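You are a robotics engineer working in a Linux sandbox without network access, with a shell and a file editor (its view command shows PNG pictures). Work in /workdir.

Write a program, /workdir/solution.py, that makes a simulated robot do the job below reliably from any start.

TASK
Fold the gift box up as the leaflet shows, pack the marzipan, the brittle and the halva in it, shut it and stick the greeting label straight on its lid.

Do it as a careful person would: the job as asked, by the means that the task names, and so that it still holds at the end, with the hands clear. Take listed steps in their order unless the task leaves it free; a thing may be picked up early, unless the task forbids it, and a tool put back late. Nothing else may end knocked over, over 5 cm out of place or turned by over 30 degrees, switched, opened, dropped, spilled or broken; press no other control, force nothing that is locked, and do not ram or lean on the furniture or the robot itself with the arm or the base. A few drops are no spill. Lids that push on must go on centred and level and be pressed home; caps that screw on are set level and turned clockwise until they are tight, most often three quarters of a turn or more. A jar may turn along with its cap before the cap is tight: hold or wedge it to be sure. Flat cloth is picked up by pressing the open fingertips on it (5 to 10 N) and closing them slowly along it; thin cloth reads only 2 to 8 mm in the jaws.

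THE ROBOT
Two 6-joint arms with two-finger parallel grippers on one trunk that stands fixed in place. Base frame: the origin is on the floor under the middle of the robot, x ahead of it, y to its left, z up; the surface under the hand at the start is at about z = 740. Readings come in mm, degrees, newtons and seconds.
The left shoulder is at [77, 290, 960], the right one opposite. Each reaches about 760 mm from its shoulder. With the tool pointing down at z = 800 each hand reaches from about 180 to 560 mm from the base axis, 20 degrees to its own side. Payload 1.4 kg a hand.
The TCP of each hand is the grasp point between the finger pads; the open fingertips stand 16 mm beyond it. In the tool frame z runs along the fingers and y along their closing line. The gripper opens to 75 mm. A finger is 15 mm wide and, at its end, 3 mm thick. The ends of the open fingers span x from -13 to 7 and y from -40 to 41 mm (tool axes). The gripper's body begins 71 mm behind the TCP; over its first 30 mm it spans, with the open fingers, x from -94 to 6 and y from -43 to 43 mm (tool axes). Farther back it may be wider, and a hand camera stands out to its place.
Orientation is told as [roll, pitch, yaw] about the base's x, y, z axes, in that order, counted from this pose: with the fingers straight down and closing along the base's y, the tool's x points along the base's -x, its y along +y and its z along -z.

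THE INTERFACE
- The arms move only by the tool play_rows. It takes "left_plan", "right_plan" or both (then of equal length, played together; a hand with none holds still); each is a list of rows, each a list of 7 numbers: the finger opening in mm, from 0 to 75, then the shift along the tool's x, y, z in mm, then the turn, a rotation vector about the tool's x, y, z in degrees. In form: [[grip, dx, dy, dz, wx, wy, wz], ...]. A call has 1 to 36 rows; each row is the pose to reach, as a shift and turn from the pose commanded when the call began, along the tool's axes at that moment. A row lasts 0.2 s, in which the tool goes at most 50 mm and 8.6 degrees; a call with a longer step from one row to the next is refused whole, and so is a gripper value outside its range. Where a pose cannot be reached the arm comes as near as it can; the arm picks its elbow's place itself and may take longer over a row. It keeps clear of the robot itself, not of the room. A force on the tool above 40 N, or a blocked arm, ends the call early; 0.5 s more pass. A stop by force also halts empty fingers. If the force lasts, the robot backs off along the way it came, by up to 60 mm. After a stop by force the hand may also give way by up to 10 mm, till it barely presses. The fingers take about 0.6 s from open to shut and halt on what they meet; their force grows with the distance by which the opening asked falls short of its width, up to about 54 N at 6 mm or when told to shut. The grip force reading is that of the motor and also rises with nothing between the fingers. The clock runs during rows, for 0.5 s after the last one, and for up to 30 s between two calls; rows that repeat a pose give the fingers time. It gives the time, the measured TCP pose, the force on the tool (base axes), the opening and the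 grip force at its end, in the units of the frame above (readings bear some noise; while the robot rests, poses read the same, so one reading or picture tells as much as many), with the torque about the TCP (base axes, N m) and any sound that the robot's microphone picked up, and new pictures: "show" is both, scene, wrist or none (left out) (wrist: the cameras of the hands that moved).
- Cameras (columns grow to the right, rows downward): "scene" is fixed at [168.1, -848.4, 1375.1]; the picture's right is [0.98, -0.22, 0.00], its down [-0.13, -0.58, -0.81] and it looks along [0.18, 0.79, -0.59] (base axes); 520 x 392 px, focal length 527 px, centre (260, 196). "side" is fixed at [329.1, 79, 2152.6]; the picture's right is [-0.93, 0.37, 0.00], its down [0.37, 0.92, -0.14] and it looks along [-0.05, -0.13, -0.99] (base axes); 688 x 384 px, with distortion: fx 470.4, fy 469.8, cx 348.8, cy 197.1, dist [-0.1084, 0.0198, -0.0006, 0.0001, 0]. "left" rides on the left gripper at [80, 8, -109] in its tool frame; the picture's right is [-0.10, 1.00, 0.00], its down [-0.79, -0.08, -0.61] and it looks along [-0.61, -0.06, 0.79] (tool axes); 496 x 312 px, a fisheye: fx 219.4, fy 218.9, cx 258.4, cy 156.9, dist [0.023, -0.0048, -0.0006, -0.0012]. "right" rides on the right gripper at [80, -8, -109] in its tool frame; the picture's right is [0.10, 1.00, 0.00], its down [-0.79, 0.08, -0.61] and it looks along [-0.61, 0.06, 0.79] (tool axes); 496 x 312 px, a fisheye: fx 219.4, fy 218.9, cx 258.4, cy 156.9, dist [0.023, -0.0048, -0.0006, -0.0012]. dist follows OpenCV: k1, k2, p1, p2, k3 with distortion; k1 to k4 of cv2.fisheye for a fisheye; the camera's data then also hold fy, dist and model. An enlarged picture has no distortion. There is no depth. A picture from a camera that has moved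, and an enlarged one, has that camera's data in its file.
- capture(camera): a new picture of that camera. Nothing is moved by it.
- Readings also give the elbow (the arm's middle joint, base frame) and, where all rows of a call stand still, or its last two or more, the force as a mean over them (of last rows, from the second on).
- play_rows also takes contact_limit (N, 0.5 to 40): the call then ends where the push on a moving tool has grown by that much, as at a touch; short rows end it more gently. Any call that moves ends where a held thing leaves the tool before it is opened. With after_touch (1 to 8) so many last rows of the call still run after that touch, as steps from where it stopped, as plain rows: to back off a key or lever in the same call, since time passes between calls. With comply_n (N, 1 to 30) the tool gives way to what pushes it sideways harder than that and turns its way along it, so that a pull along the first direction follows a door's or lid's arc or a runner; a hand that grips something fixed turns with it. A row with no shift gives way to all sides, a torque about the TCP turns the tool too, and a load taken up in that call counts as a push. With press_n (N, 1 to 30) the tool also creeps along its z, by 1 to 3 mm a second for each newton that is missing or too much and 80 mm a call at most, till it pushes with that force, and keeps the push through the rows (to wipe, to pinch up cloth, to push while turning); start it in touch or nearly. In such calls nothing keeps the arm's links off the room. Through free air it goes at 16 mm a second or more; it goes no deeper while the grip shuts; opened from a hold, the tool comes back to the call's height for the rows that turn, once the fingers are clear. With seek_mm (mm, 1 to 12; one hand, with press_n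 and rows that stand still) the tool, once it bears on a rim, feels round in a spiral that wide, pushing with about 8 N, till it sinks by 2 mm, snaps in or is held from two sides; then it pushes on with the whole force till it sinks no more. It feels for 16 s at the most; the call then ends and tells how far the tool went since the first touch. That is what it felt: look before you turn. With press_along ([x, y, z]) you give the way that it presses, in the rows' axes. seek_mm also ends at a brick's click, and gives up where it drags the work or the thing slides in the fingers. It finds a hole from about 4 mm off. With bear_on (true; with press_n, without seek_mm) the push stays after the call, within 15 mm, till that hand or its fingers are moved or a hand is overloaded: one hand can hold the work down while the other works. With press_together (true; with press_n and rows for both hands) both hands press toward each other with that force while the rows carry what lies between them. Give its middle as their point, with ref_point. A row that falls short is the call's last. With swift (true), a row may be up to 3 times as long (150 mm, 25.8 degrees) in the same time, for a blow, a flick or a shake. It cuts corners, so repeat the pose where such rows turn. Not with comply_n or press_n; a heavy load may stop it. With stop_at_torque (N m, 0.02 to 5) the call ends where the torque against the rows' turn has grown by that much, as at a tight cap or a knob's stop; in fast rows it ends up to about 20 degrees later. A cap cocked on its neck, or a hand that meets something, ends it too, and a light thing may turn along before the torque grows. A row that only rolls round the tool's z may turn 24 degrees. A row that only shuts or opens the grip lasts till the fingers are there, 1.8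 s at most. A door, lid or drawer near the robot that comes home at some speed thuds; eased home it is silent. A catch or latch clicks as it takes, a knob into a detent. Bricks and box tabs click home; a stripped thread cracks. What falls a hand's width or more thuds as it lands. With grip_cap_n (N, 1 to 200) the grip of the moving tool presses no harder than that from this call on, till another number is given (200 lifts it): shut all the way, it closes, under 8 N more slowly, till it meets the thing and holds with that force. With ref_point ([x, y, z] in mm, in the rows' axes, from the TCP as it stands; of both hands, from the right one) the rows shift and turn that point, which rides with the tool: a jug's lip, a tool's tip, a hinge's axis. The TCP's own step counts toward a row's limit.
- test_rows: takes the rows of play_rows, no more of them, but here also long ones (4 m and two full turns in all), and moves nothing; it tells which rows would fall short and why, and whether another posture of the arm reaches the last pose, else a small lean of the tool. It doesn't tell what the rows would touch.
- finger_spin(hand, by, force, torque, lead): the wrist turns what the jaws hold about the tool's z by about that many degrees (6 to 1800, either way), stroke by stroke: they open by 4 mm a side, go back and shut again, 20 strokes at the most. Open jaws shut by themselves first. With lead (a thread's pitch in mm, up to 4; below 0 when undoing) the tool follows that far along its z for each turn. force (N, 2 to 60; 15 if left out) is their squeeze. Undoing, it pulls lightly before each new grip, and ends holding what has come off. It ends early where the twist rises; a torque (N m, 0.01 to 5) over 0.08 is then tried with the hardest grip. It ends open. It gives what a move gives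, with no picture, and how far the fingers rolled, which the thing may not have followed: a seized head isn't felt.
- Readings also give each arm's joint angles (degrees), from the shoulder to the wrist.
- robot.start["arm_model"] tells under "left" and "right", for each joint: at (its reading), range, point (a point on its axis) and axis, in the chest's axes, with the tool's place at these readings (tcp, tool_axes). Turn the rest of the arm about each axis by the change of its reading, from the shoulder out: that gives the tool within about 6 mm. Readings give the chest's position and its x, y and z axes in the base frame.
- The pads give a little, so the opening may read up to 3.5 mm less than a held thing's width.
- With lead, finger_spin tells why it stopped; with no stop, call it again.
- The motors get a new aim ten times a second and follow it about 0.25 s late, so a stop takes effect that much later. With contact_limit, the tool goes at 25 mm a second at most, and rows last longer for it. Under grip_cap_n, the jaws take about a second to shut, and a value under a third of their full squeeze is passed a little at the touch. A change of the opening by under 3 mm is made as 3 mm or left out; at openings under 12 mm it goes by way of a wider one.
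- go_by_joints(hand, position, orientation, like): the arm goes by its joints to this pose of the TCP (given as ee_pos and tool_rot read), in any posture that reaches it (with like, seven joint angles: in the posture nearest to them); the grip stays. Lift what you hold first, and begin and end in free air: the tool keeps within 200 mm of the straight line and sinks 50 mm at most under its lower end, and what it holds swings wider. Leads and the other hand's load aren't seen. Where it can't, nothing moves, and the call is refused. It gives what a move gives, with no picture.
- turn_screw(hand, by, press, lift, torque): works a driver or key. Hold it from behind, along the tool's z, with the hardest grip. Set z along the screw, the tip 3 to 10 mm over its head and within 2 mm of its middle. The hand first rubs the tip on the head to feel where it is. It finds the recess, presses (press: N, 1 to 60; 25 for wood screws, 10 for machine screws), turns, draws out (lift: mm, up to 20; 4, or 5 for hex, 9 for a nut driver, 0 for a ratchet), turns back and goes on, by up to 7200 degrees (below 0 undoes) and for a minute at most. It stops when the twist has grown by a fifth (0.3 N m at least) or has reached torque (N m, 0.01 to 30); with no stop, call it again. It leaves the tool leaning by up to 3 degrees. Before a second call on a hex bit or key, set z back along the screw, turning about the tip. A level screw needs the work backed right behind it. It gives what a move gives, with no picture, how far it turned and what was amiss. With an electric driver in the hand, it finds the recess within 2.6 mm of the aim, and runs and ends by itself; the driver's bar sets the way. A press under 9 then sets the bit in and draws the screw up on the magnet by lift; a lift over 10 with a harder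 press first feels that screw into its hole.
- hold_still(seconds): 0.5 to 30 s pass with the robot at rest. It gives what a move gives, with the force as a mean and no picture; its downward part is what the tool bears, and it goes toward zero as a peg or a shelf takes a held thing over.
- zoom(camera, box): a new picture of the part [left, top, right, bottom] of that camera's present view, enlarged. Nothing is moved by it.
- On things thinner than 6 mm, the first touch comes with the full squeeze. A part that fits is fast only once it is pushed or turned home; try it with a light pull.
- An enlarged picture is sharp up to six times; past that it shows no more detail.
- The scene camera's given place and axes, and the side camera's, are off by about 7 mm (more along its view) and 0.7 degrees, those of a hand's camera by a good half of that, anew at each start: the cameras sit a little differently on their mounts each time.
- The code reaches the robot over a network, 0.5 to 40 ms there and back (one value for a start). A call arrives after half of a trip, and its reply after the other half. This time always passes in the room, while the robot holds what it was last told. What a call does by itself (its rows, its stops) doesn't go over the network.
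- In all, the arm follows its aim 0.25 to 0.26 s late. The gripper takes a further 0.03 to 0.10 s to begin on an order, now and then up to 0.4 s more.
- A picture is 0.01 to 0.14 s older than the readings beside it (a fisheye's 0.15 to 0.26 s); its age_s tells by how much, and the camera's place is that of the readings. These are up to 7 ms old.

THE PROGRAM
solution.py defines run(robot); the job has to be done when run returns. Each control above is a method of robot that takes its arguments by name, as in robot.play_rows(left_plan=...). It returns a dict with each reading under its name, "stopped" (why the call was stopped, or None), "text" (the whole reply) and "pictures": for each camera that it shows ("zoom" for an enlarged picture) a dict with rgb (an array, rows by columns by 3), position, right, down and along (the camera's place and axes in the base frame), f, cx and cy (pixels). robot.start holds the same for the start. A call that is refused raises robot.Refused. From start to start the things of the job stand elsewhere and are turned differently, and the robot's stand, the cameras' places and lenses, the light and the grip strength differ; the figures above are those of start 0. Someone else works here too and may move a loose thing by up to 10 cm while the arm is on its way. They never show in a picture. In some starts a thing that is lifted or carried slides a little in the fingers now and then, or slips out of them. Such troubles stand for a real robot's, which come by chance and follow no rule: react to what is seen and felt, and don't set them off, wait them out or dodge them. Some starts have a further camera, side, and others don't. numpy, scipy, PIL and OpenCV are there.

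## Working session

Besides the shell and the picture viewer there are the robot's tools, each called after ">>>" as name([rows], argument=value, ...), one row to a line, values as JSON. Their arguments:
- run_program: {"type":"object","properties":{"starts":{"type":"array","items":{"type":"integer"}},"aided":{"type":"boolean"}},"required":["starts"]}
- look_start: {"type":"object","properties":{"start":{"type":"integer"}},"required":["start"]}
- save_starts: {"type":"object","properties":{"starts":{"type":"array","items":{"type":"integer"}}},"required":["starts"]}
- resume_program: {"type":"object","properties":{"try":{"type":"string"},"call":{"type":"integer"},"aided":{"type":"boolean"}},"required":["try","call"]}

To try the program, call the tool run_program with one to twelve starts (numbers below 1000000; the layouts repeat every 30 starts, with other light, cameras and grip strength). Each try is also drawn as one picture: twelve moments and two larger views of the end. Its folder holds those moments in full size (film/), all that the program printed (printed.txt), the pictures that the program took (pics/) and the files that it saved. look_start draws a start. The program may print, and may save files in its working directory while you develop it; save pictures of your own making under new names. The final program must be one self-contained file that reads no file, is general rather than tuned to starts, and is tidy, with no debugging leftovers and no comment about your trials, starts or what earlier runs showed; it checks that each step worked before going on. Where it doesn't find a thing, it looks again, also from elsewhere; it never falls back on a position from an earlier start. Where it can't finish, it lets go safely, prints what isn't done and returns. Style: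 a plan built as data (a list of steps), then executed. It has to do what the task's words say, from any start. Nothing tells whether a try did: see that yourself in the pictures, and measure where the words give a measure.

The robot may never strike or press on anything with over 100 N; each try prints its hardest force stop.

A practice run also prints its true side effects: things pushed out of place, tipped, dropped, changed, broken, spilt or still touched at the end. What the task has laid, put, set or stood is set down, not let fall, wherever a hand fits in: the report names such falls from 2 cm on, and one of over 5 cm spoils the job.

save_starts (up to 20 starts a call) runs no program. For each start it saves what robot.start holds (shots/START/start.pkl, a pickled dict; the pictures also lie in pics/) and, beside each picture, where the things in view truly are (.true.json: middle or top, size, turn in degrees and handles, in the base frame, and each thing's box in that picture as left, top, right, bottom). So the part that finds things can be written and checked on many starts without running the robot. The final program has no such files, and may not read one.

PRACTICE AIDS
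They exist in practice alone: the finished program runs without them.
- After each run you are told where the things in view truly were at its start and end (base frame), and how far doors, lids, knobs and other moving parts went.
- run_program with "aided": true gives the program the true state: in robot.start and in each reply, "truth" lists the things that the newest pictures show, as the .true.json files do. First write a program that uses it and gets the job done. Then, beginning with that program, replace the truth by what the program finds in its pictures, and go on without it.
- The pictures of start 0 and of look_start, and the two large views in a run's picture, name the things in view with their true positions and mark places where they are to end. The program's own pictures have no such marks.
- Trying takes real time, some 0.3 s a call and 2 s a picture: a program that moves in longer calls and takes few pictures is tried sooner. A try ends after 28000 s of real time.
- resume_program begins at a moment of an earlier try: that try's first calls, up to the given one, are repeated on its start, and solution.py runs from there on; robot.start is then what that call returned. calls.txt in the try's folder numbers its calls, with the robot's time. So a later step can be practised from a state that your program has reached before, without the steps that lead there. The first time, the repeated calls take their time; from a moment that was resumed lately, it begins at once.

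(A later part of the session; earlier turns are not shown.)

```bash
cd /workdir/dev; cat nav.py place.py pack.py lid.py label.py drv.py
```

```text
@lru_cache
def hand_cloud(gap):
    pairs=[(part[:,None]+part[None]).reshape(-1,3)/2 for part in hand_parts(gap)]
    wrist=[(-44+60*c,60*si,z) for si,c in zip(*sincos(np.arange(0,360,45))) for z in (-165,-220)]
    return np.unique(np.vstack(pairs+[wrist,np.linspace((0,0,-125),(70,0,-122),4)]).round(),axis=0)
def slab(T,length,width): return tf(T,[(x,y,0) for x in np.linspace(-length/2,length/2,int(length/18)+2) for y in np.linspace(-width/2,width/2,int(width/18)+2)])
class Travel(Core):
    def obstacles(s):
        """Points on top of everything that stands on the table."""
        F=stack(s.B,s.ang); P=[carry(F,RIM[::5],RIM_PANEL[::5]),carry(F,INNER,INNER_PANEL)]
        P+=[slab(up(T,SIZE[n][2]),*SIZE[n][:2]) for n,T in s.sweets.items()]
        return np.vstack(P+[slab(s.label@planar(40,0,0),120,118),slab(s.label,85,60)])
    def room(s,poses,gap,load=()):
        """The least clearance of the hand, and of what it carries, in these poses."""
        tops=s.obstacles(); cloud=np.vstack([hand_cloud(gap),*load]); least=[]
        for T in poses:
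            P=tf(T,cloud); P=P[P[:,2]<tops[:,2].max()+40]; near=tops[np.linalg.norm(tops[:,:2]-T[:2,3],axis=1)<300]
            d=P[:,None]-near; d[...,2]=np.maximum(d[...,2],0)
            least.append(min(np.sqrt((d*d).sum(2).min(initial=1600)),(P[:,2]-TABLE+15).min(initial=40)))
        return np.array(least)
    def posture(s,h,T):
        a=s.arm[h]; bearing=np.degrees(np.arctan2(S[h]*T[1,3]-300,T[0,3]-60))
        return min((a.K.ik(T,[15-bearing,45,75,50,90,roll],50,3.5) for roll in (-50,50)),key=lambda t:t[1])
    def strain(s,h,*poses):
        """A cost for poses that lie beyond the arm's reach, or close to the robot's body, the label feeder or the sweets."""
        blocks=[(s.label@planar(40,0,0),120,120)]+[(up(T,SIZE[n][2]),*SIZE[n][:2]) for n,T in s.sweets.items()]; costs=[]
        for T in poses:
            q,miss=s.posture(h,T); near=99
            for top,*size in blocks:
                P=tf(inv(top)@T,hand_cloud(0)); near=min(near,np.c_[np.abs(P[:,:2])-np.divide(size,2),P[:,2]].max(1).min())
            costs.append(25*miss+2*max(0,18-body_room(T))+4*max(0,q[2]-145)+5*max(0,10-near))
        return max(costs)
    def in_reach(s,h,T):
        return h+' hand would fall short' not in s.robot.test_rows(**{h+'_plan':[as_row(s.arm[h].cmd,T,0)]})
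    def travel(s,h,goal,grip=None,load=(),mm=35):
        """Goes to a pose by the lowest way that is clear of the things on the table, turning the joints evenly."""
        a=s.arm[h]; grip=a.grip if grip is None else grip; ways=[]
        def raised(T,z): return up(T,max(0,z-tf(T,TIP)[2]))
        for z in (0,830,880,930,1010):
            for beside in ([],[s.B@at([-50,S[h]*240,95],hand(h,0,-20))]):
                stops=[a.goal]+[raised(T,z) for T in [a.goal]+beside+[goal]]+[goal]; qs=[s.posture(h,T)[0] for T in stops]
                way=[a.K.fk(q) for p,n in zip(qs,qs[1:]) for q in np.linspace(p,n,int(np.abs(n-p).max()/5)+2)[1:] if np.abs(n-p).max()>.1]
                room=s.room([a.goal]+way+[goal],max(grip,a.gap),load); ends=np.minimum(np.linalg.norm([T[:3,3]-a.goal[:3,3] for T in [a.goal]+way+[goal]],axis=1)/4+room[0],
                     np.linalg.norm([T[:3,3]-goal[:3,3] for T in [a.goal]+way+[goal]],axis=1)/4+room[-1])
                ways.append(((room-np.minimum(22,.7*ends)).min(),way))
                if ways[-1][0]>=0: break
            if ways[-1][0]>=0: break
        margin,way=max(ways,key=lambda w:w[0])
        if margin<0: print('   tight way',h,round(margin))
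        s.move(mm=mm,deg=8,hold=2,**{h:[(T,grip) for T in way[:-1]+[goal]]})
LOOKOUTS=dict(left=[(400,310,910),(400,430,900),(400,200,900),(530,330,890),(290,330,900)],right=[(430,-400,960),(430,-300,960),(430,-480,960),(500,-400,930),(350,-400,960)])
class Finding(Travel):
    def hunt(s,*names):
        """Looks over the table from one place after another till it has seen these things. Returns their poses."""
        found={n:(None,0) for n in names}; sought={h:[n for n in names if (n=='label')==(h=='right')] for h in H}
        for k in range(5):
            hs=[h for h in H if any(found[n][1]<.65 for n in sought[h])]; goals={h:at(LOOKOUTS[h][k],hand(h,0,-15,70)) for h in hs}
            if s.label is None and hs:
                s.move(mm=35,deg=7,hold=2,**{h:[(up(s.arm[h].goal,max(0,930-s.arm[h].goal[2,3])),OPEN),(goals[h],OPEN)] for h in hs})
            for h in hs:
                if s.label is not None: s.travel(h,goals[h],OPEN)
                v=s.view(h)
                for n in sought[h]:
                    found[n]=max(found[n],find_label(v) if n=='label' else find_block(v,n,BOARD_Z-2,(150,800),(-150,560)),key=lambda f:f[1])
            if hs: print('   found',*[f'{n}={score:.2f}' for n,(_,score) in found.items()])
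        for n,(_,score) in found.items(): s.expect(score>.4,'the %s is not to be found'%n)
        return {n:T for n,(T,_) in found.items()}
    def find_things(s):
        s.sweets=s.hunt(*SIZE); s.label=s.sweets.pop('label')
        places=np.array([T[:2,3] for T in s.sweets.values()]); row=np.linalg.svd(places-places.mean(0))[2][0]
        s.board=planar(*places.mean(0),np.degrees(np.arctan2(row[1],row[0])),BOARD_Z); s.check_things()
def rectangle(T,length,width): return tf(T,[(x,y,0) for x in np.linspace(-length/2,length/2,13) for y in np.linspace(-width/2,width/2,13) if length/2 in(x,-x) or width/2 in(y,-y)])
# The room that the work takes beside the box, clear of each neighbour: from x, to x, out to y (box frame).
FLAT=[(-124,124,153),(-63,63,232),(124,240,142),(240,302,84)]
ROOM=dict(
    flat=dict(feeder=FLAT+[(-20,170,235)],board=FLAT),
    lid=dict(feeder=[(-130,130,150)],board=[(-63,63,100)],sweets=[(-63,63,150)]),
    walls=dict(feeder=[(-63,63,226),(-130,170,215)],board=[(-63,63,232)]),
    right=dict(feeder=[(-16,88,278)],board=[(-63,63,232)]),
    left=dict(feeder=[(-150,150,170)],board=[(-63,63,232),(-16,10,246)],sweets=[(-40,45,262)]))
class Placing(Finding):
    def clearance(s,places,room):
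        near=dict(feeder=np.vstack([rectangle(s.label,85,60),rectangle(s.label@planar(40,0,0),120,118)]),board=rectangle(s.board,250,130),
                  sweets=np.vstack([rectangle(T,*SIZE[n][:2]) for n,T in s.sweets.items()]))
        least=np.full(len(places),99.); si,co=sincos(places[:,2:])
        for name,spans in room.items():
            dx,dy=near[name][:,0]-places[:,:1],near[name][:,1]-places[:,1:2]; x,y=co*dx+si*dy,np.abs(co*dy-si*dx)
            for x0,x1,out in spans:
                a,b=np.maximum(x0-x,x-x1),y-out; least=np.minimum(least,np.where((a>0)&(b>0),np.hypot(a,b),np.maximum(a,b)).min(1))
        return least
    def best_place(s,work,low,high,effort=None):
        """Where to put the box, with x between low and high, so that the work has room; None if it has that already."""
        now=np.array([*s.B[:2,3],yaw_of(s.B)]); low=max(low,s.least_x); high=max(low,high)
        places=np.array([now]+[(x,y,a) for x in np.arange(low,high+1,10) for y in range(-140,101,10) for a in range(-20,21,5)])
        x,y,a=places.T; aside=np.abs(a-5)*2.5+np.abs(y+20)*.6 if work=='lid' else np.abs(a)*.6+np.abs(y)*.1+6*np.maximum(0,np.abs(a)-10)*(work=='walls')
        cost=3*np.maximum(0,28-s.clearance(places,ROOM[work]))+3*np.maximum(0,4-s.clearance((places+now)/2,dict(board=ROOM[work]['board'])))
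        cost+=aside+(x-low)*.2+np.abs(x-np.clip(x,low-8,high+8))*5+np.maximum(0,364+1.3*np.abs(a)-x)*1.2
        cost[0]-=14; best=np.argmin(cost)
        if effort: best=min(np.argsort(cost)[:50],key=lambda i:cost[i]+effort(planar(*places[i],CARD_Z)))
        return planar(*places[best],CARD_Z) if best else None
    def slide_box(s,work,low,high):
        """Takes the box by its front wall and slides it to where the next work has room."""
        place=s.best_place(work,low,high)
        if place is None: return
        print('   to',ints([*place[:2,3],yaw_of(place)]))
        h='right' if place[1,3]+s.B[1,3]<0 else 'left'
        for g in H: s.let_go(g)
        s.survey(); s.park(OTHER[h]); wall=88
        def grip(depth): return frames({'front':wall})['front']@at([-XL+depth,S[h]*42,0],Ry(-90)@hand(h,15,0,90))
        s.aim(30,**{h:[grip(-70),grip(-20)]}); s.follow({h:[(grip(24),30),(grip(24),0)]},hold=2,kw=dict(grip_cap_n=25)); s.gripping('the front wall',h)
        s.shift_box(place)
        s.follow({h:[(grip(24),0)]},mm=12,deg=3,hold=2); s.follow({h:[(grip(24),30)]*3+[(grip(-60),30)]},mm=20,kw=dict(grip_cap_n=200)); s.survey()
SLOT=dict(marzipan=(56,-13),brittle=(-51,13),halva=(5,0))
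class Pack(Sides):
    def spot(s,name):
        """Looks for a sweet with the left hand's camera, first where it was last seen. Returns how far it is from there."""
        v=s.view('left'); old=s.sweets[name]; T,share,shown=fit_block(v,name,old,(12,12,5,.01,.01,10))
        if share*shown<.6:
            T,score=find_block(v,name,BOARD_Z-3,(old[0,3]-180,old[0,3]+180),(old[1,3]-180,old[1,3]+180))
            if score<.4: return np.inf
            T,share,shown=fit_block(v,name,T,(12,12,5,.01,.01,10)); T=T@planar(0,0,180*(T[:3,0]@old[:3,0]<0))
            if share*shown<.5: return np.inf
        print('   spot',name,f'{share:.2f} {shown:.2f}',ints(T[:3,3]-old[:3,3]))
        s.sweets[name]=T; return np.linalg.norm(T[:2,3]-old[:2,3])+np.linalg.norm(logR(T[:3,:3]@old[:3,:3].T))
    def sweet_grip(s,name):
        """The best way for the left hand to take a sweet, in the sweet's frame, and the width between the jaws."""
        options=[]; length,width,_=SIZE[name]
        for turn in (0,180,90,270)[:4 if length<OPEN-12 else 2]:
            for pitch in (-32,-22,-42,-12):
                for lean in (0,-7,7,-13,13):
                    G=planar(0,0,turn)@at([-4,0,3.5+abs(lean)*.35],hand('left',lean,pitch)); T=s.sweets[name]@G
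                    strain=s.strain('left',T,up(T,60))
                    cost=abs(lean)+abs(pitch+32)*.8+strain+3*max(0,25-s.room([up(T,40)],60)[0])+turn%180/2
                    options.append((cost,len(options),G,length if turn%180 else width))
                    if strain<1: break
        return min(options)[2:]
    def shut(s,h,force):
        """Closes the jaws with no more than this force, and waits till they have come to rest."""
        s.move(hold=2,kw=dict(grip_cap_n=force),**{h:(s.arm[h].goal,0)})
        for _ in range(8):
            gap=s.arm[h].gap; s.bot.take(s.robot.hold_still(seconds=.5))
            if gap-s.arm[h].gap<.4: break
    def trimmed(s,h,T):
        """The pose to ask for so as to get to T, given how the hand now lies off its aim."""
        return T_(np.eye(3),-np.clip(s.bot.err(h),-7,7))@T
    def pick(s,name):
        """Takes a sweet off its board."""
        h='left'
        if h in s.bot.carrying: return
        for _ in range(5):
            G,width=s.sweet_grip(name); gap=min(OPEN,width+28); s.travel(h,up(s.sweets[name]@G,80),gap); off=s.spot(name)
            if off==np.inf: s.sweets|=s.hunt(name)
            if off>40: continue
            s.move(mm=15,hold=2,**{h:up(s.sweets[name]@G,38)})
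            if s.spot(name)<10: break
        else: raise Trouble('the %s is not to be made out'%name)
        T=s.trimmed(h,s.sweets[name]@G); s.move(mm=10,hold=1,**{h:[up(T,20),(T,gap),(T,min(gap,width+14))]}); s.shut(h,5); print('   gap',s.arm[h].gap)
        s.expect(abs(s.arm[h].gap-width)<5,'the %s is not in the jaws'%name)
        if width!=SIZE[name][1]:
            inward=np.r_[[60,300]-T[:2,3],0]; shift=T_(np.eye(3),inward*np.clip(1-510/np.linalg.norm(inward),0,.22)); s.sweets[name]=shift@s.sweets[name]
            s.move(mm=10,hold=2,**{h:[up(T,12),shift@up(T,12),shift@up(T,2)]}); s.release(h)
            return s.pick(name)
        held=inv(s.arm[h].pose())@s.sweets.pop(name); held[1,3]=0; s.bot.carrying[h]=name,held
        s.move(mm=12,**{h:up(T,35)})
    def check_load(s):
        """Feels whether a carried sweet is still in the jaws. If not, it is to be sought below the hand."""
        for h,(name,held) in list(s.bot.carrying.items()):
            s.shut(h,5); T=s.arm[h].pose()@held
            if s.arm[h].gap<SIZE[name][1]-6: s.sweets[name]=planar(*T[:2,3],yaw_of(T),BOARD_Z); s.bot.carrying.clear()
    def release(s,h):
        T=s.arm[h].goal; s.move(hold=3,kw=dict(grip_cap_n=200),**{h:(T,min(OPEN,s.arm[h].gap+8))}); s.move(mm=15,hold=2,**{h:[back_off(T,25),up(back_off(T,60),50)]})
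    def pack(s,name):
        h='left'; length,width,height=SIZE[name]; y,lean=SLOT[name]; held=s.bot.carrying[h][1]
        if name=='halva': y=(s.packed['marzipan']-SIZE['marzipan'][1]/2+s.packed['brittle']+SIZE['brittle'][1]/2)/2
        def seat(held):
            R=hand(h,lean,-32); foot=tf(T_(R,[0,0,0])@held,corners((-length/2,-width/2,0),(length/2,width/2,0)))
            T=T_(R,[5,y,HALF_T]-np.r_[foot.mean(0)[:2],foot[:,2].min()]); T[0,3]-=max(0,tf(T,TIP)[0]-4)
            return T
        s.travel(h,s.frame[h]@planar(-25,0,0,100)@seat(held),0,[slab(held,length,width)],mm=25); s.look(h)
        s.expect(abs(s.arm[h].gap-width)<5,'the %s has slipped out'%name)
        T,share,shown=fit_block(s.view(h),name,s.arm[h].pose()@held,(4,1,3,.5,4,2),(10,6,4,3)); print('   in hand',f'{share:.2f}',ints((inv(s.arm[h].pose()@held)@T)[:3,3]),ints(logR((inv(s.arm[h].pose()@held)@T)[:3,:3])))
        if share>.55: held=inv(s.arm[h].pose())@T
        T=s.frame[h]@seat(held); s.move(mm=12,hold=2,**{h:[up(T,95),up(T,70)]}); T=s.trimmed(h,T)
        s.move(mm=12,**{h:[up(T,60),up(T,14)]}); s.move(mm=5,hold=2,**{h:(T,0,[0,0,-1])}); s.bot.carrying.clear(); s.wait(.5)
        s.packed[name]=(inv(s.frame[h])@s.arm[h].pose()@held)[1,3]; s.release(h); s.lies(name)
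WING_KEYS=[(0,45,0,0),(45,48,-6,0),(95,48,-26,0),(144,42,-46,0)]
class Lid(Pack):
    def tuck_grip(s,h,out=50,depth=38,**ang):
        """The tool's pose (box frame) with the tuck flap between the pads, the tips this deep below its edge."""
        return frames({**s.ang,**ang})['tuck']@at([300.6-depth,S[h]*out,0],Ry(90)@hand(h,15,0,90))
    def leave_tuck(s,h):
        if h in s.holding:
            s.holding.remove(h); s.follow({h:[(s.tuck_grip(h),44)]*3+[(s.tuck_grip(h,160,25),44)]},mm=20,kw=dict(grip_cap_n=200))
    def hold_tuck(s,h):
        """Takes the upright lid by its tuck flap."""
        s.leave_tuck(OTHER[h]); s.travel(OTHER[h],s.home_pose(OTHER[h]),0); s.travel(h,s.frame[h]@s.tuck_grip(h,150,25),44); s.look(h,scan=dict(lid=(-3,25)))
        s.follow({h:[(s.tuck_grip(h),44),(s.tuck_grip(h),0)]},mm=15,hold=2,kw=dict(grip_cap_n=30)); s.gripping('the tuck flap',h)
        s.ang['lid']=0; s.follow({h:[(s.tuck_grip(h),0,[0,0,-3])]}); s.holding.add(h)
    def crease_wing(s,h):
        """Swings a wing of the lid far in, so that it stays square to the lid."""
        wing='wing'+LR[h]; spots=[(XL+78,S[h]*(YWING+r)) for r in (29,33,37,40)]; way=s.stroke(h,wing,[(s.ang[wing]-20,45,0,0)]+WING_KEYS[1:],spots)
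        s.travel(h,s.frame[h]@at((30,S[h]*190,140),hand(h,45,-8)),0); s.look(h,must=False)
        s.follow({h:[(at((82,S[h]*170,143),hand(h,45,0)),0)]+way}); s.wait(7)
< truncated lines 204-212 >
...e the hand room."""
        def grip(lid,tuck): return s.tuck_grip(h,lid=lid,tuck=tuck),0,[.014*tuck,0,0]
        s.follow({h:[grip(-.27*a,a) for a in range(0,121,12)]},hold=1); s.wait(4)
        s.follow({h:[grip(*k)[:2] for k in ((-18,100),(0,80),(18,64),(3,64))]}); s.ang.update(lid=0,tuck=64); s.holding.remove(h)
        s.follow({h:[(s.tuck_grip(h),30)]*3+[(s.tuck_grip(h,60,-40),30)]},mm=20,kw=dict(grip_cap_n=200)); s.wait(.5)
    def shut_lid(s,h):
        """Pinches the tuck flap toward the lid, swings the lid down till the flap is inside the front wall, and presses it home."""
        def pinch(lid,tuck,r,pitch,spare=0):
            F=frames(dict(back=90,lid=lid,tuck=tuck)); front=tf(F['tuck'],[XT+r,S[h]*32,-HALF_T]); R=hand(h,0,pitch,90)
            gap=(tf(inv(F['lid']),front)[2]+HALF_T)/abs(R[:,1]@F['lid'][:3,2])+spare
            return at(front,R,[1,np.sign(-R[0,1])*gap/2,15]),gap,1.5*(tuck>50)*R[:,2]
        def press(lid,pitch,gap,force=0):
            R=hand(h,0,pitch,90)
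            return at(tf(frames(dict(back=90,lid=lid))['lid'],[XT-40,S[h]*32,-HALF_T]),R,[1,np.sign(R[0,1])*gap/2,15]),gap,[0,0,-force]
        first=pinch(0,s.ang['tuck']-20,40,-10,28); s.travel(h,s.frame[h]@planar(0,S[h]*40,0,8)@first[0],first[1]); s.look(h,must=False,scan=dict(lid=(-12,18))); lid=s.ang['lid']
        s.follow({h:[first]+[pinch(*k) for k in ((lid,70,40,-8,30),(lid,95,40,-4,30),(lid+2,114,42,0,30),(lid+4,116,43,0),(20,118,45,0))]},mm=8,hold=1); s.wait(1)
        s.follow({h:[pinch(*k) for k in ((32,118,45,-6),(46,118,45,-17),(58,118,44,-28),(66,118,42,-33),(73,117,38,-35))]},mm=8,hold=1); s.wait(.5)
        s.follow({h:[press(74,-28,38,2),press(74,-14,48,2),press(75,0,62,2),press(90,0,62,2),press(90,0,62,9)]},mm=6,hold=3); s.wait(6)
        s.follow({h:[press(90,0,62),(up(press(90,0,62)[0],60),62)]},mm=10); s.let_go(OTHER[h])
        s.ang.update(lid=90,tuck=90,wingL=90,wingR=90); s.survey(lid=(0,92)); s.expect(s.ang['lid']>84,'the lid is not shut')
LID_TOP=64.6; LID_MIDDLE=1.8; PINCHED=11; DROOP=5
class Label(Lid):
    def label_grip(s):
        """How the right hand can both take the label and lay it: the tool's pose at the pinched spot, with the label straight ahead."""
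        def cost(G):
            take=s.label@planar(PINCHED-42.5,0,0)@T_(Ry(45),[0,0,0])@G; lay=s.B@T_(Ry(34),[-30,0,70])@G
            return sum(s.posture('right',T)[1] for T in (take,back_off(take,50),lay,up(lay,60)))
        options=[(side,lean,at([0,0,0],Ry(-90)@hand('right',lean,0,side))) for side in (90,-90) for lean in range(-20,41,10)]
        return min(options,key=lambda o:10*cost(o[2])+abs(o[1])*.1+(o[0]<0))[2]
    def spot_label(s):
        """Looks for the label with the right hand's camera. Returns how far it is from where it was last seen."""
        v=s.view('right'); old=s.label; T,share,shown=fit_block(v,'label',old,(12,12,5,.01,.01,10))
        if share*shown<.6:
            T,share=find_label(v)
            if share<.5: return np.inf
        print('   label',f'{share:.2f} {shown:.2f}',ints(T[:3,3]-old[:3,3]))
        s.label=T; return np.linalg.norm(T[:2,3]-old[:2,3])+abs(yaw_of(inv(old)@T))
    def take_label(s):
        """Pinches the end of the label that stands over the feeder's edge, and peels it off."""
        h='right'; gap=36; s.let_go('left'); s.park('left')
        def pinch(x=0,z=0): return s.label@T_(Ry(45),[PINCHED-41+x,0,z])@s.pinch
        for _ in range(4):
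            s.pinch=s.label_grip(); s.travel(h,back_off(pinch(0,15),70),gap); off=s.spot_label()
            if off==np.inf: s.label=s.hunt('label')['label']
            if off>40: continue
            s.move(mm=15,hold=2,**{h:back_off(pinch(),35)})
            if s.spot_label()<10: break
        else: raise Trouble('the label is not to be made out')
        s.move(mm=10,hold=2,**{h:s.trimmed(h,pinch())}); s.shut(h,25); s.wait(1)
        s.move(mm=8,hold=2,**{h:[pinch(-6,8),pinch(-25,25),pinch(-45,75)]})
    def stick_label(s):
        """Holds the label over the lid till the left hand's camera sees it straight, lays it down from its far end and pins it."""
        h='right'; free=85-PINCHED; end=np.array([LID_MIDDLE+42.5,0,LID_TOP])
        def held(tilt,slope,rise=0):
            si,co=sincos(slope); return T_(Ry(tilt),end+[-free*co*(1-((tilt-slope)/170)**2),0,rise+free*si])@s.pinch
        tilt=next((a for a in (28,33,38) if s.in_reach(h,s.frame[h]@held(a,0))),44); F=s.frame[h]; slope=tilt+DROOP; print('   tilt',tilt)
        s.travel(h,F@held(tilt,slope,45),0,[np.array([(0,0,90.)])])
        s.travel('left',s.frame['left']@back_off(at([20,5,95],hand('left',32,0,90)),65),0)
        for _ in range(5):
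            s.move(mm=10,hold=2,**{h:[F@held(tilt,slope,z) for z in (20,12)]}); s.look('left')
            L,share,shown=fit_block(s.view('left'),'label',s.frame['left']@at(end+[0,0,12],Ry(slope),[42.5,0,0]),(8,8,6,4,6,5),(22,14,8,4,3))
            L=inv(s.frame['left'])@L; tip=tf(L,[42.5,0,0]); turn=np.degrees(np.arctan2(-L[0,1],L[1,1]))
            print(f'   {share:.2f} {shown:.2f}',tip-end,logR(L[:3,:3]),s.label_truth())
            s.expect(share*shown>.45,'the label is not in the jaws')
            if np.linalg.norm((tip-end-[0,0,12])*[1,1,.5])<2.2 and abs(turn)<1: break
            F=F@interp(np.eye(4),planar(*end[:2],0,end[2]+12)@inv(planar(*tip[:2],turn,tip[2])),.85)
        s.move(mm=5,hold=2,**{h:[F@held(tilt,a) for a in np.linspace(slope,10,5)]})
        P=at([18,8,LID_TOP],hand('left',35,0,90)); s.follow({'left':[(up(P,25),0),(P,0),(P,0,[0,0,-7])]},hold=3); s.holding={'left'}
        T=held(tilt,10); s.move(hold=4,kw=dict(grip_cap_n=200),**{h:(F@T,12)})
        s.move(mm=5,**{h:(F@planar(-28,0,0)@T,12)}); s.move(mm=20,**{h:[(F@planar(x,y,0,z)@T,12) for x,y,z in ((-40,-25,45),(-25,-140,80))]})
        s.travel(h,s.home_pose(h),OPEN)
    def smooth_label(s):
        """Presses the label on all along its length."""
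        way=[]; s.holding=set()
        for x in np.linspace(36,-36,6):
            P=at([LID_MIDDLE+x,0,LID_TOP],hand('left',20,0,90)); way+=[(up(P,14),0),(P,0),(P,0,[0,0,-8]),(P,0,[0,0,-8]),(P,0),(up(P,14),0),(up(P,14),0)]
        s.follow({'left':[(up(inv(s.frame['left'])@s.arm['left'].goal,14),0)]*2+way+[(up(P,60),0)]}); s.survey(); s.labelled=True
_print=print; _log=[]
def print(*a,**k):
    if LOUD: _print(*a,**k)
    with open('log.txt','a') as f: _print(*a,**k,file=f)
LOUD=0
def ints(v): return ','.join(f'{x:.0f}' for x in v)
SHORT={'front wall':'front','back wall':'back','lid':'lid','tuck flap':'tuck'}
for s_,n_ in (('left','L'),('right','R')):
    SHORT.update({s_+' outer wall':'outer'+n_,s_+' wall top':'top'+n_,s_+' inner wall':'inner'+n_,s_+' front ear':'earF'+n_,s_+' back ear':'earB'+n_,s_+' lid wing':'wing'+n_})
class Rec:
    def __init__(s,robot,n):
        s._r=robot; s.start=robot.start; s.Refused=robot.Refused; s.n=n; s.things={}; s.fresh={}; s.eat(robot.start)
    def eat(s,r):
        for t in r.get('truth',[]):
            s.things[t['name']]=t
            if 'now' in t and t['name'][9:] in SHORT: s.fresh[SHORT[t['name'][9:]]]=t['now']
    def __getattr__(s,n):
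        def f(**k):
            if n=='play_rows': s.fresh={}
            r=getattr(s._r,n)(**k); s.n+=1; s.eat(r)
            if 'heard' in r: print('   HEARD',s.n,r['heard'])
            return r
        return f
class Dev(Job):
    def check_things(s):
        T=s.robot.things
        for n,P in {**s.sweets,'greeting label':s.label}.items():
            if n in T: print('   ',n[:4],ints([*(P[:2,3]-T[n]['centre'][:2]),(yaw_of(P)-T[n]['yaw']+45)%90-45]),end='')
        print()
    def rel(s,name,turn=0):
        t=s.robot.things.get(name)
        if not t: return ''
        D=inv(s.true_B())@planar(*t['centre'][:2],t['yaw']+turn,t['centre'][2]); return ints([*D[:3,3],yaw_of(D),t['tilt']])
    def label_truth(s): return s.rel('greeting label',90)
    def lies(s,name): s.view('left'); print('   lies',s.rel(name),round(s.packed[name]))
    def view(s,camera):
        v=super().view(camera); s.views.append((s.step,camera,v.p,v.C,{h:(a.pose(),a.gap) for h,a in s.arm.items()},dict(s.robot.things))); return v
    def true_B(s):
        t=s.robot.things.get('gift box')
        if not t: return s.B
        lid=s.robot.things.get('gift box lid')
        if s.ang['lid']>84 and lid and lid['now']>84: return planar(*lid['centre'][:2],np.degrees(np.arctan2(lid['axis'][0],-lid['axis'][1])),CARD_Z)@planar(-LID_MIDDLE,0,0)
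        return planar(*t['centre'][:2],t['yaw']+90,CARD_Z)
    def seen(s,hs,f):
        r=s.robot; D=inv(s.true_B())@f.B if r.things else np.eye(4); bad=[f'{n}={f.ang[n]:.0f}({a:.0f})' for n,a in r.fresh.items() if abs(a-f.ang[n])>(25 if n[:3] in ('top','inn') else 7)]
        if bad or not f.sound() or f.share<.66 or np.linalg.norm(D[:2,3])>20 or VERBOSE:
            print(f'  look#{len(s.log)}',''.join(h[0] for h in hs),f.count,f'{f.share:.2f} d{ints([*D[:2,3],yaw_of(D)])}',*bad,*[ints(e[:3]) for e in f.errors if VERBOSE])
        s.log.append(dict(step=s.step,views=[(v.p,v.C,v.pivot,v.error) for v in f.views],hs=hs,hands={h:(a.pose(),a.gap) for h,a in s.arm.items()},B0=s.B,ang0=dict(s.ang),B=f.B,ang=dict(f.ang),shifts=f.shifts,true=dict(r.fresh),trueB=s.true_B() if r.things else None))
    def peek(s,name='',cam='scene',size=210,at=(10,0,60)):
        p=s.cams.get(cam) or s.robot.capture(camera=cam)['pictures'][cam]; s.cams[cam]=p
        if cam in H: p=s.robot.capture(camera=cam)['pictures'][cam]; s.cams.pop(cam)
        m=tf(s.B,at) if cam not in H else tf(pose(s.bot.r,cam),TIP); u=project(p,m); w=size*p['f']/np.linalg.norm(m-p['position']); hh,ww=p['rgb'].shape[:2]
        r=s.robot.zoom(camera=cam,box=[int(v) for v in (max(0,u[0]-w),max(0,u[1]-w*.7),min(ww,u[0]+w),min(hh,u[1]+w*.7))])
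        s.peeks.append((f'{s.step} {name}',r['pictures']['zoom']['rgb']))
    def state(s,names=None): return ' '.join(f'{n}={a:.0f}' for n,a in s.ang.items() if abs(a)>9 and n not in s.robot.fresh and names is None).upper()+' '+ ' '.join(f'{n}={a:.0f}' for n,a in sorted(s.robot.fresh.items()) if (abs(a)>4 if names is None else n in names))
    def follow(s,ways,**k):
        n=max(map(len,ways.values()))
        if not TRACE or n<=TRACE[0] or not s.step.startswith(TSTEP): return super().follow(ways,**k)
        for i in range(0,n,TRACE[0]):
            r=super().follow({h:w[i:i+TRACE[0]] or w[-1:] for h,w in ways.items()},**k); [s.robot.capture(camera=c) for c in list(s.cams)+list(ways)]
            print('   ',i,ints([*s.true_B()[:2,3],yaw_of(s.true_B()),s.robot.things['gift box']['tilt']]),s.state(TRACE[1:]).split('  ')[-1],*[f'{ints(tf(inv(s.frame[h])@s.arm[h].pose(),TIP))} e{ints(s.frame[h][:3,:3].T@s.bot.err(h))}' for h in ways],*[f'F{ints(s.bot.r[h+"_wrist_force"])}' for h in H],*[f'dq{(s.arm[h].qc-s.arm[h].q).round(1)}' for h in ways if DQ])
            if TPEEK: s.peek(str(i),**TPEEK)
        return r
    def wait(s,seconds):
        super().wait(seconds)
        if PEEK and seconds>=PEEK: s.peek('wait',**WPEEK); [s.robot.capture(camera=c) for c in WCAM]; [s.robot.capture(camera=c) for c in s.cams]; print('   held',ints([*s.true_B()[:2,3],yaw_of(s.true_B())]) if s.robot.things else '',s.state(WATCH),*[f'e{ints(s.bot.err(h))}' for h in H])
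    def attempt(s,stage,steps):
        s.stage=stage.name; s.index=len(stage.steps)-len(steps); super().attempt(stage,steps)
    def perform(s,name,*args):
        s.count+=1; s.index+=1; s.step=f'{s.count}{name}'
        if name=='recover':
            s.troubles.append(f'{s.last}@{s.robot.n}'); s.index=99; s.peek('trouble'); [s.view(h) for h in H]
            if len(s.troubles)>MAXT: raise Finished
        s.last=s.step; super().perform(name,*args); t=s.robot.things.get('gift box')
        print(s.count,name,*[a for a in args if isinstance(a,str)],'@',s.robot.n,ints([*t['centre'][:2],t['yaw']+90,t['tilt']]) if t else '',s.state())
        d={k:v for k,v in s.__dict__.items() if k not in ('robot','bot','arm','log','peeks','views')}
        pickle.dump({**d,'n':s.robot.n,'things':s.robot.things,'carrying':s.bot.carrying,'heard':s.bot.heard,'arm':{h:a.__dict__|{'K':a.K.__dict__} for h,a in s.arm.items()}},open(f'state{s.count}.pkl','wb'))
        if ' '.join([name,*map(str,args)]).startswith(LAST): raise Finished
class Finished(Exception): pass
def drive(robot,resume=None):
    """resume: (run, number of the last step done)"""
    if resume:
        import glob
        def off(f):
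            a=pickle.load(open(f,'rb'))['arm']; return sum(np.abs(a[h]['q']-joints(robot.start,h)).sum() for h in H)
        f=min((f for r in resume.split(',') for f in glob.glob(f'/workdir/runs/{r}*/state*.pkl')),key=lambda f:(round(off(f),1),-int(f.split('state')[-1][:-4])))
        if off(f)>2: _print('NO STATE',f,off(f)); return
        d=pickle.load(open(f,'rb')); s=Dev.__new__(Dev); s.robot=Rec(robot,d.pop('n')); s.robot.things=d.pop('things')
        s.bot=Bot.__new__(Bot); s.bot.robot=s.robot; s.bot.r=robot.start; s.bot.heard=d.pop('heard'); s.bot.carrying=d.pop('carrying') or {}; s.arm=s.bot.arm={}
        for h,v in d.pop('arm').items():
            a=s.arm[h]=Arm.__new__(Arm); a.__dict__.update(v); a.K=Kin.__new__(Kin); a.K.__dict__.update(v['K'])
        s.__dict__.update(d); s.ang.update(FIX); s.__dict__.update(SET)
    else: s=Dev(Rec(robot,0)); s.cams={c:p for c,p in robot.start['pictures'].items() if c not in H}; s.count=-1
    open('log.txt','w').close(); s.log=[]; s.peeks=[]; s.views=[]; s.troubles=[]; trail=[]; play=s.bot.play; plan=build_plan()
    def logged(ways,*a,**k):
        trail.extend((s.step,h,s.B,w[0],w[1],dict(s.ang),s.frame[h],s.robot.n,[(ways[g][min(i,len(ways[g])-1)][:2] if g in ways else (a.goal,a.grip)) for g,a in s.arm.items() if g!=h][0]) for h,v in ways.items() for i,w in enumerate(v)); return play(ways,*a,**k)
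    s.bot.play=logged
    try:
        if resume:
            stage=next(t for t in plan if t.name==s.stage); s.attempt(stage,stage.steps[s.index:])
        s.work(plan); _print('DONE',s.robot.n,'label',s.label_truth(),*[s.rel(n) for n in SWEETS],s.troubles)
    except Finished: _print('END',s.step,s.robot.n,s.troubles)
    except (Trouble,robot.Refused) as e: print('GIVEUP',s.step,e); _print('GIVEUP',s.step,s.robot.n,e,s.troubles); s.peek('trouble'); [s.view(h) for h in H]
    finally: pickle.dump((s.log,s.peeks),open('log.pkl','wb')); pickle.dump(s.views,open('views.pkl','wb')); pickle.dump(trail,open('trail.pkl','wb'))
DQ=0; WATCH=None; WPEEK={}; WCAM=(); VERBOSE=0; PEEK=3; FIX={}; SET={}; TRACE=None; TPEEK=None; TSTEP=""; MAXT=3
def trace_moves(cams=('scene',),**pk):
    def move(s,**k):
        r=s.bot.move(**k); [s.robot.capture(camera=c) for c in cams]; B=s.true_B()
        print('   mv',s.robot.n,ints([*B[:2,3],yaw_of(B)]),s.label_truth(),*[f'{h[0]}:{ints(tf(inv(s.frame[h])@s.arm[h].pose(),TIP))} e{ints(s.bot.err(h))}' for h in H if h in k],s.state(WATCH or ()).split('  ')[-1])
        if pk: s.peek(**pk)
        return r
    Dev.move=move
```

```bash
cd /workdir/dev; sed -n 17,28p lid.py; cat bars.py; cat lg.sh; cat sh2.py; cd ..; C=165 dev/lg.sh 145 17 | tail -20
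```

```text
        s.travel(h,s.frame[h]@at((30,S[h]*190,140),hand(h,45,-8)),0); s.look(h,must=False)
        s.follow({h:[(at((82,S[h]*170,143),hand(h,45,0)),0)]+way}); s.wait(7)
        leave=s.stroke(h,wing,[WING_KEYS[3],WING_KEYS[2],(62,*WING_KEYS[2][1:])],spots[3])
        s.follow({h:[w[:2] for w in leave]+[(back_off(leave[-1][0],70),0)]},mm=18)
        s.ang[wing]=85; s.look(h,scan={wing:(0,110)},must=False)
    def pin_box(s,h):
        """Presses the box on the table by the top of a side wall, clear of the lid."""
        T=at([-44,S[h]*96.5,65.5],hand(h,22,-15)); s.travel(h,s.frame[h]@up(back_off(T,40),10),0); s.look(h)
        s.follow({h:[(up(T,10),0),(T,0),(T,0,[0,0,-10])]},mm=8,hold=1); s.holding.add(h)
    def fold_tuck(s,h):
        """Turns the tuck flap well past square, with the lid leaning back to leave the hand room."""
        def grip(lid,tuck): return s.tuck_grip(h,lid=lid,tuck=tuck),0,[.014*tuck,0,0]
SIZE=dict(marzipan=(100,32,18),brittle=(75,42,17),halva=(60,46,18),label=(85,60,.2))
SWEETS=('marzipan','brittle','halva')
BOARD_Z=748.; LABEL_Z=815.
def colour_of(v,name):
    """How much each pixel looks like this thing, from 0 to 1."""
    r,g,b=np.log(v.smooth+6).transpose(2,0,1); red,blue=r-g,b-g
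    if name=='label': return b/.8
    fit=dict(halva=(blue-red-.05)/.3,marzipan=np.minimum(red+blue-.08,red-.15)/.3,brittle=np.minimum(red-blue-.8,.45-red-blue)/.35)[name]
    return np.clip(fit,0,1)
def cuboid_edges(size):
    """Points on the edges of a block that stands on the origin, each with the normals of its two faces."""
    rows=[]; half=np.array(size)/2
    for along,a,b in (np.roll(np.eye(3),k,0) for k in range(3)):
        for n,m in ((a,b),(a,-b),(-a,b),(-a,-b)):
            rows+=[((n+m+t*along)*half+[0,0,half[2]],n,m,along) for t in np.linspace(-.85,.85,int(half@along/2))]
    return np.array(rows).transpose(1,0,2)
def fit_block(v,name,T,spread=(12,12,.01,.01,.01,10),reaches=(14,8,4,3)):
    """Moves a block onto its outline in the picture. Returns its pose, the share of the outline that fits, and the share in view."""
    P,A,B,D=cuboid_edges(SIZE[name]); colour=colour_of(v,name); x=np.zeros(6)
    for reach in reaches:
        G=T@delta(x); sight=tf(inv(G),v.eye)-P; rim=((sight*A).sum(1)>0)!=((sight*B).sum(1)>0)
        u=v.px(tf(G,P)); n=(v.px(tf(G,P+D))-u)[:,::-1]*[1,-1]; n/=np.linalg.norm(n,axis=1)[:,None]+1e-9
        n*=np.sign(((v.px(tf(G,P+A+B))-u)*n).sum(1))[:,None]; use=rim&(sample(v.free,u[:,None])[:,0]>.99)
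        if use.sum()<12: return G,0,0
        t=np.arange(-reach-3,reach+3.1,.5); line=u[use,None]+t[None,:,None]*n[use,None]; c,rgb=(np.nan_to_num(sample(m,line)) for m in (colour,v.smooth))
        step=np.linalg.norm(rgb[:,4:-8]-rgb[:,8:-4],axis=2); step/=np.linalg.norm(rgb[:,2:-10]+rgb[:,10:-2],axis=2)/2+20
        inside=np.clip(2*(np.max([c[:,:-12],c[:,2:-10],c[:,4:-8]],0)-c[:,12:]),0,1)
        off,top=peak(5*step*inside*np.exp(-.5*(t[6:-6]/reach)**2),t[6:-6]); goal=u[use]+off[:,None]*n[use]
        x,r,_=robust_fit(lambda x:((v.px(tf(T@delta(x),P[use]))-goal)*n[use]).sum(1)*(top>.15),x,max(.7,reach/4),2,2/np.array(spread))
    return T@delta(x),np.mean((top>.15)&(np.abs(r)<1.5)),use.sum()/rim.sum()
def find_block(v,name,z,x=(150,800),y=(-150,620)):
    """The likeliest pose of a thing that lies at this height, and how well it fits."""
    length,width,height=SIZE[name]; grid=np.stack(np.meshgrid(np.arange(*x,2.),np.arange(*y,2.),z+height),-1)[:,:,0]
    ahead=(grid-v.eye)@v.C[:3,2]>.2*np.linalg.norm(grid-v.eye,axis=2)
    mask=(np.nan_to_num(sample(colour_of(v,name)*v.free,v.px(grid)))*ahead>.45).astype(np.uint8); found=[(None,0)]
    for outline in cv2.findContours(cv2.morphologyEx(mask,cv2.MORPH_CLOSE,np.ones((7,7))),cv2.RETR_EXTERNAL,cv2.CHAIN_APPROX_SIMPLE)[0]:
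        centre,(a,b),turn=cv2.minAreaRect(outline*2)
        if .4<a*b/length/width<3:
            for yaw in (turn,turn+90):
                T,share,shown=fit_block(v,name,planar(centre[0]+x[0],centre[1]+y[0],yaw,z),(25,25,.01,.01,.01,20),(20,14,8,4,3)); found.append((T,share*shown))
    return max(found,key=lambda f:f[1])
def find_label(v):
    """The likeliest pose of the bright label on its dark feeder, and how well it fits."""
    x,y=np.meshgrid(np.arange(150,800,4.),np.arange(-720,0,4.)); grid=np.stack([x,y,0*x+LABEL_Z],-1); u=v.px(grid)
    shown=((grid-v.eye)@v.C[:3,2]>.2*np.linalg.norm(grid-v.eye,axis=2))&(sample(v.free,u)>.9); shown=shown.astype(np.float32)
    light=np.nan_to_num(sample(np.log(v.smooth.mean(2)+10),u))*shown; a,b=np.meshgrid(*[np.arange(-124,125,4.)]*2); best=(-1,)
    def mean(image,mask): return cv2.filter2D(image,-1,(mask/mask.sum()).astype(np.float32),borderType=cv2.BORDER_CONSTANT)
    for yaw in range(-60,61,10):
        si,co=sincos(yaw); along,across=co*a+si*b,np.abs(co*b-si*a)
        label=(np.abs(along)<39)&(across<27); feeder=(along>-14)&(along<92)&(across<53)&((along>47)|(across>34))
        seen=[mean(shown,m)+1e-3 for m in (label,feeder)]; level=[mean(light,m)/n for m,n in zip((label,feeder),seen)]
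        rough=[np.sqrt(np.maximum(0,mean(light**2,m)/n-l**2)) for m,n,l in zip((label,feeder),seen,level)]
        score=(level[0]-level[1]-rough[0]-2*rough[1])*seen[0]*seen[1]; k=np.argmax(score)
        best=max(best,(score.flat[k],x.flat[k],y.flat[k],yaw))
    T,share,shown=fit_block(v,'label',planar(*best[1:],LABEL_Z),reaches=(8,5,3,3))
    return T,share*shown*np.clip(best[0]/.4,0,1)
#!/bin/sh
# lg.sh RUN START [from step]
awk -v f="${3:-0}" 'BEGIN{p=(f==0)} /^[0-9]+ [a-z_]+ /{if($1>=f-1)p=1} p' /workdir/runs/$1_start$2/log.txt | sed -E 's/ [A-Z]{3,6}=-?[0-9]+//g; s/ [a-zA-Z]+=(8[6-9]|9[0-3])\b//g' | cut -c1-${C:-190}
exec(open('/workdir/dev/lib.py').read())
import os
def getrun(a): return sorted(glob.glob('/workdir/runs/*'),key=os.path.getmtime)[-1] if a=='-' else glob.glob(f'/workdir/runs/{a}*')[0]
def views_of(e): return [View(p,C,[(*e['hands'][h],h==c) for h in H],pv[:3,3],er[[0,3]]) for c,(p,C,pv,er) in zip(e['hs'],e['views'])]
if __name__=='__main__':
    log,peeks=pickle.load(open(getrun(sys.argv[1])+'/log.pkl','rb')); ims=[]; W=int(os.environ.get('W',400))
    for a in sys.argv[2:]:
        if a[0]=='p':
            for i in (eval(f'[{a[1:]}]') if a[1:] else range(len(peeks))): ims.append((f'p{i} {peeks[i][0]}',(255*(peeks[i][1]/255.)**.7).astype(np.uint8)))
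        else:
            for i in eval(f'[{a}]'):
                e=log[i]
                for v,E in zip(views_of(e),e['shifts']): ims.append((f"{i} {e['step']}",draw_edges(v,E@e['B'],e['ang'],max(1,W/496))))
    out=[]
    for n,a in ims:
        a=cv2.resize(a,(W,int(a.shape[0]*W/a.shape[1])),interpolation=cv2.INTER_AREA); cv2.putText(a,n,(3,14),0,.5,(255,255,0),1,cv2.LINE_AA); out.append(a)
    save('a.png',tile(out,min(len(out),int(os.environ.get('N',4)))))
   mv 181 367,-26,-10 166,-241,74,-21,0 l:-12,43,109 e-5,2,-2  back=70
   mv 184 367,-26,-10 166,-241,74,-21,0 l:-11,42,29 e-4,0,-2  back=70
   mv 188 367,-26,-10 166,-241,74,-21,0 l:-11,44,1 e-3,2,-0  back=70 front=85
   mv 191 367,-26,-10 166,-241,74,-21,0 l:-11,45,0 e-4,4,-1  back=70 front=85
   hold -0.2 -1.2 -4,2,20
   mv 194 367,-26,-10 166,-241,74,-21,0 r:-12,-220,31 e-4,1,-3  back=70 front=85 innerR=0 outerR=0 topR=1
   mv 198 367,-26,-10 166,-241,74,-21,0 r:-12,-224,0 e-5,-3,-2  back=70 front=85 innerR=0 outerR=0 topR=1
   mv 201 368,-26,-10 165,-241,74,-21,0 r:-10,-167,38 e-2,1,1  back=70 front=85 innerR=11 outerR=21 topR=20
   mv 205 368,-27,-9 161,-243,74,-22,0 r:-8,-168,34 e2,10,3  back=70 front=85 innerR=26 outerR=17 topR=25
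   mv 208 368,-27,-9 161,-243,74,-22,0 r:-9,-101,87 e-1,-1,-8  back=70 front=85 innerR=3 outerR=84 topR=5
   mv 212 368,-27,-9 161,-243,74,-22,0 r:-8,-198,135 e-1,-3,-0  back=70 front=85 innerR=10 outerR=44 topR=10
16 lift_side right @ 212 368,-27,-9,0 back=70 earFL=83 front=85 innerR=10 outerR=44 topR=10
```

```bash
cd /workdir; for s in 1 3 4; do echo == $s; grep -n "HITCH\|fold the front\|^[5-9] \|^to " runs/143_start$s/log.txt | cut -c1-200 | head -14; done; sed -n 72,90p runs/143_start1/calls.txt | cut -c1-150
```

```text
== 1
13:5 raise_back @ 56 405,0,9,0 BACK=86 earBL=56 earBR=57
14:to right
15:6 crease_back @ 72 409,5,12,0 BACK=78 earBL=5 earBR=14
16:to left -5
18:   HITCH stopped in row 5 (right hand): the force on the tool passed its limit at 40 N (the readings are from after the 279,101,782
19:fold the front wall up: stopped in row 5 (right hand): the force on the tool passed its limit at 40 N (the readings are from after the stop); the commanded pose is now the measured one
20:8 recover @ 93 411,5,13,0 BACK=77 EARFL=16 earBL=5 earBR=14
21:to left -5
24:9 lift_front @ 113 414,7,12,0 EARFL=33 back=76 earBR=14 front=22
25:to left
28:to left
49:   HITCH stopped in row 6 (left hand): the force on the tool passed its limit at 40 N (the readings are from after the  357,-132,841
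== 3
10:5 raise_back @ 55 399,-73,6,0 BACK=86 earBL=55 earBR=60
11:to left
12:6 crease_back @ 71 399,-74,4,0 BACK=78 earBL=11 earBR=5
13:to right 10
15:fold the front wall up: the ear is not in the jaws
16:8 recover @ 90 403,-75,4,0 BACK=76 earBL=11 earBR=5 earFR=21
17:to right 10
20:9 lift_front @ 110 406,-75,4,0 EARFR=32 back=77 earBL=11 front=27
21:to right
24:to right
37:   HITCH stopped in row 6 (left hand): the force on the tool passed its limit at 40 N (the readings are from after the  426,-213,842
45:   HITCH row 4 (row 4: the arm would meet the robot's body; short by 5.0 mm and 6.0 degrees) 317,31,760
57:   HITCH stopped in row 23 (right hand): the held thing left the tool; the commanded pose is now the measured one 404,-187,778
60:   HITCH row 4 (row 4: the arm would meet the robot's body; short by 5.0 mm and 5.0 degrees) 318,23,760
== 4
12:5 raise_back @ 61 421,-106,-3,0 BACK=86 earBL=56 earBR=58
13:to left
14:6 crease_back @ 77 422,-109,-5,0 BACK=78 earBL=14 earBR=5
15:to right 10
18:   HITCH stopped in row 16 (right hand): the arm was blocked; the commanded pose is now the measured one 352,-221,800
19:fold the front wall up: stopped in row 16 (right hand): the arm was blocked; the commanded pose is now the measured one
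21:8 recover @ 104 432,-112,0,0 FRONT=20 BACK=75 earBL=14 earFR=32
22:9 lift_front @ 104 432,-112,0,0 FRONT=20 BACK=75 earBL=14 earFR=32
23:to left
28:to right
72 141.8 s capture
73 144.4 s play_rows
74 146.0 s play_rows
75 146.0 s capture
76 148.4 s play_rows
77 149.7 s play_rows
78 153.5 s play_rows
79 153.5 s capture
80 155.5 s play_rows
81 160.5 s play_rows
82 162.1 s play_rows
83 162.1 s zoom
84 162.1 s capture
85 162.1 s capture
86 164.7 s play_rows
87 167.2 s play_rows
88 170.9 s play_rows
89 171.6 s go_by_joints
90 174.2 s play_rows
```

```bash
cd /workdir; for s in 1 3 4 5 17; do echo == $s; grep "^   hold" runs/143_start$s/log.txt | tr -d '\n' | sed 's/   hold/ |/g'; echo; done; sed -n 15,24p runs/143_start1/log.txt | cut -c1-150;  sed -n 13,20p runs/143_start3/log.txt | cut -c1-150; sed -n 14,22p runs/143_start4/log.txt | cut -c1-150
```

```text
== 1
 | -0.5 -2.0 -2,-3,20 | -1.2 -2.2 -4,-3,21 | -0.2 -3.0 -5,-3,21 | 0.8 -1.6 3,0,21 | 1.2 -1.4 2,0,22 | -0.9 -2.1 -3,-3,18 | -0.1 -2.1 -4,-1,18 | 1.0 -1.5 -3,0,22
== 3
 | 0.8 -1.2 -4,2,21 | -0.0 -0.8 -2,2,20 | 2.1 -2.0 -6,4,22 | 1.3 -1.1 -2,4,20 | 1.2 -1.2 -1,1,18 | 0.0 -1.6 -6,-2,19 | 0.5 -1.6 -6,-2,19 | 0.5 -1.5 -3,1,22 | -8.1 -6.3 -2,3,19 | -6.1 -5.0 -3,2,18
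== 4
 | -1.1 -2.3 -3,2,20 | 0.3 -3.6 -5,5,21 | 1.7 -2.0 -7,-2,22 | -0.4 -3.9 -3,3,20 | -0.3 -2.6 -2,4,20 | 0.7 -2.2 1,-0,18 | 0.4 -1.3 -1,-2,20 | 0.1 -1.5 -4,-1,19 | -1.0 -3.4 -6,4,20 | -2.3 -3.2 -4,5,23 | -2.0 -3.4 -3,4,23 | -2.5 -3.7 -3,5,22
== 5
 | 2.9 -1.0 -4,3,21 | 3.6 -1.8 -3,2,22 | 3.8 -1.1 -4,3,19 | 3.4 -1.4 -4,4,19 | -0.2 -1.5 -6,-3,19 | 0.5 -1.6 -4,-2,19 | 2.9 -1.2 -4,1,21 | 1.0 -1.2 -2,3,23 | -2.3 -4.8 -4,-3,24
== 17
 | 0.1 -1.7 -5,-2,21 | 1.9 -2.9 -3,-4,22 | 0.2 -0.9 -5,4,20 | 0.5 -1.1 -4,5,20 | 0.7 -1.4 -0,-1,19 | 1.2 -1.6 -3,-2,18 | -0.2 -1.8 -5,2,22 | -0.2 -1.6 -4,2,22 | -0.5 -5.5 -5,-5,25
6 crease_back @ 72 409,5,12,0 BACK=78 earBL=5 earBR=14
to left -5
   hold -0.5 -2.0 -2,-3,20
   HITCH stopped in row 5 (right hand): the force on the tool passed its limit at 40 N (the readings are from after the 279,101,782
fold the front wall up: stopped in row 5 (right hand): the force on the tool passed its limit at 40 N (the readings are from after the stop); the comm
8 recover @ 93 411,5,13,0 BACK=77 EARFL=16 earBL=5 earBR=14
to left -5
   hold -1.2 -2.2 -4,-3,21
   hold -0.2 -3.0 -5,-3,21
9 lift_front @ 113 414,7,12,0 EARFL=33 back=76 earBR=14 front=22
to right 10
   hold 0.8 -1.2 -4,2,21
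fold the front wall up: the ear is not in the jaws
8 recover @ 90 403,-75,4,0 BACK=76 earBL=11 earBR=5 earFR=21
to right 10
   hold -0.0 -0.8 -2,2,20
   hold 2.1 -2.0 -6,4,22
9 lift_front @ 110 406,-75,4,0 EARFR=32 back=77 earBL=11 front=27
6 crease_back @ 77 422,-109,-5,0 BACK=78 earBL=14 earBR=5
to right 10
   hold -1.1 -2.3 -3,2,20
   hold 0.3 -3.6 -5,5,21
   HITCH stopped in row 16 (right hand): the arm was blocked; the commanded pose is now the measured one 352,-221,800
fold the front wall up: stopped in row 16 (right hand): the arm was blocked; the commanded pose is now the measured one
unreachable right [ 378.2 -272.6  887.2] [ 26.8  39.4 -10.6] [-10.3  46.1  77.3  84.5  61.2   6. ] 3.304340880610625
8 recover @ 104 432,-112,0,0 FRONT=20 BACK=75 earBL=14 earFR=32
9 lift_front @ 104 432,-112,0,0 FRONT=20 BACK=75 earBL=14 earFR=32
```

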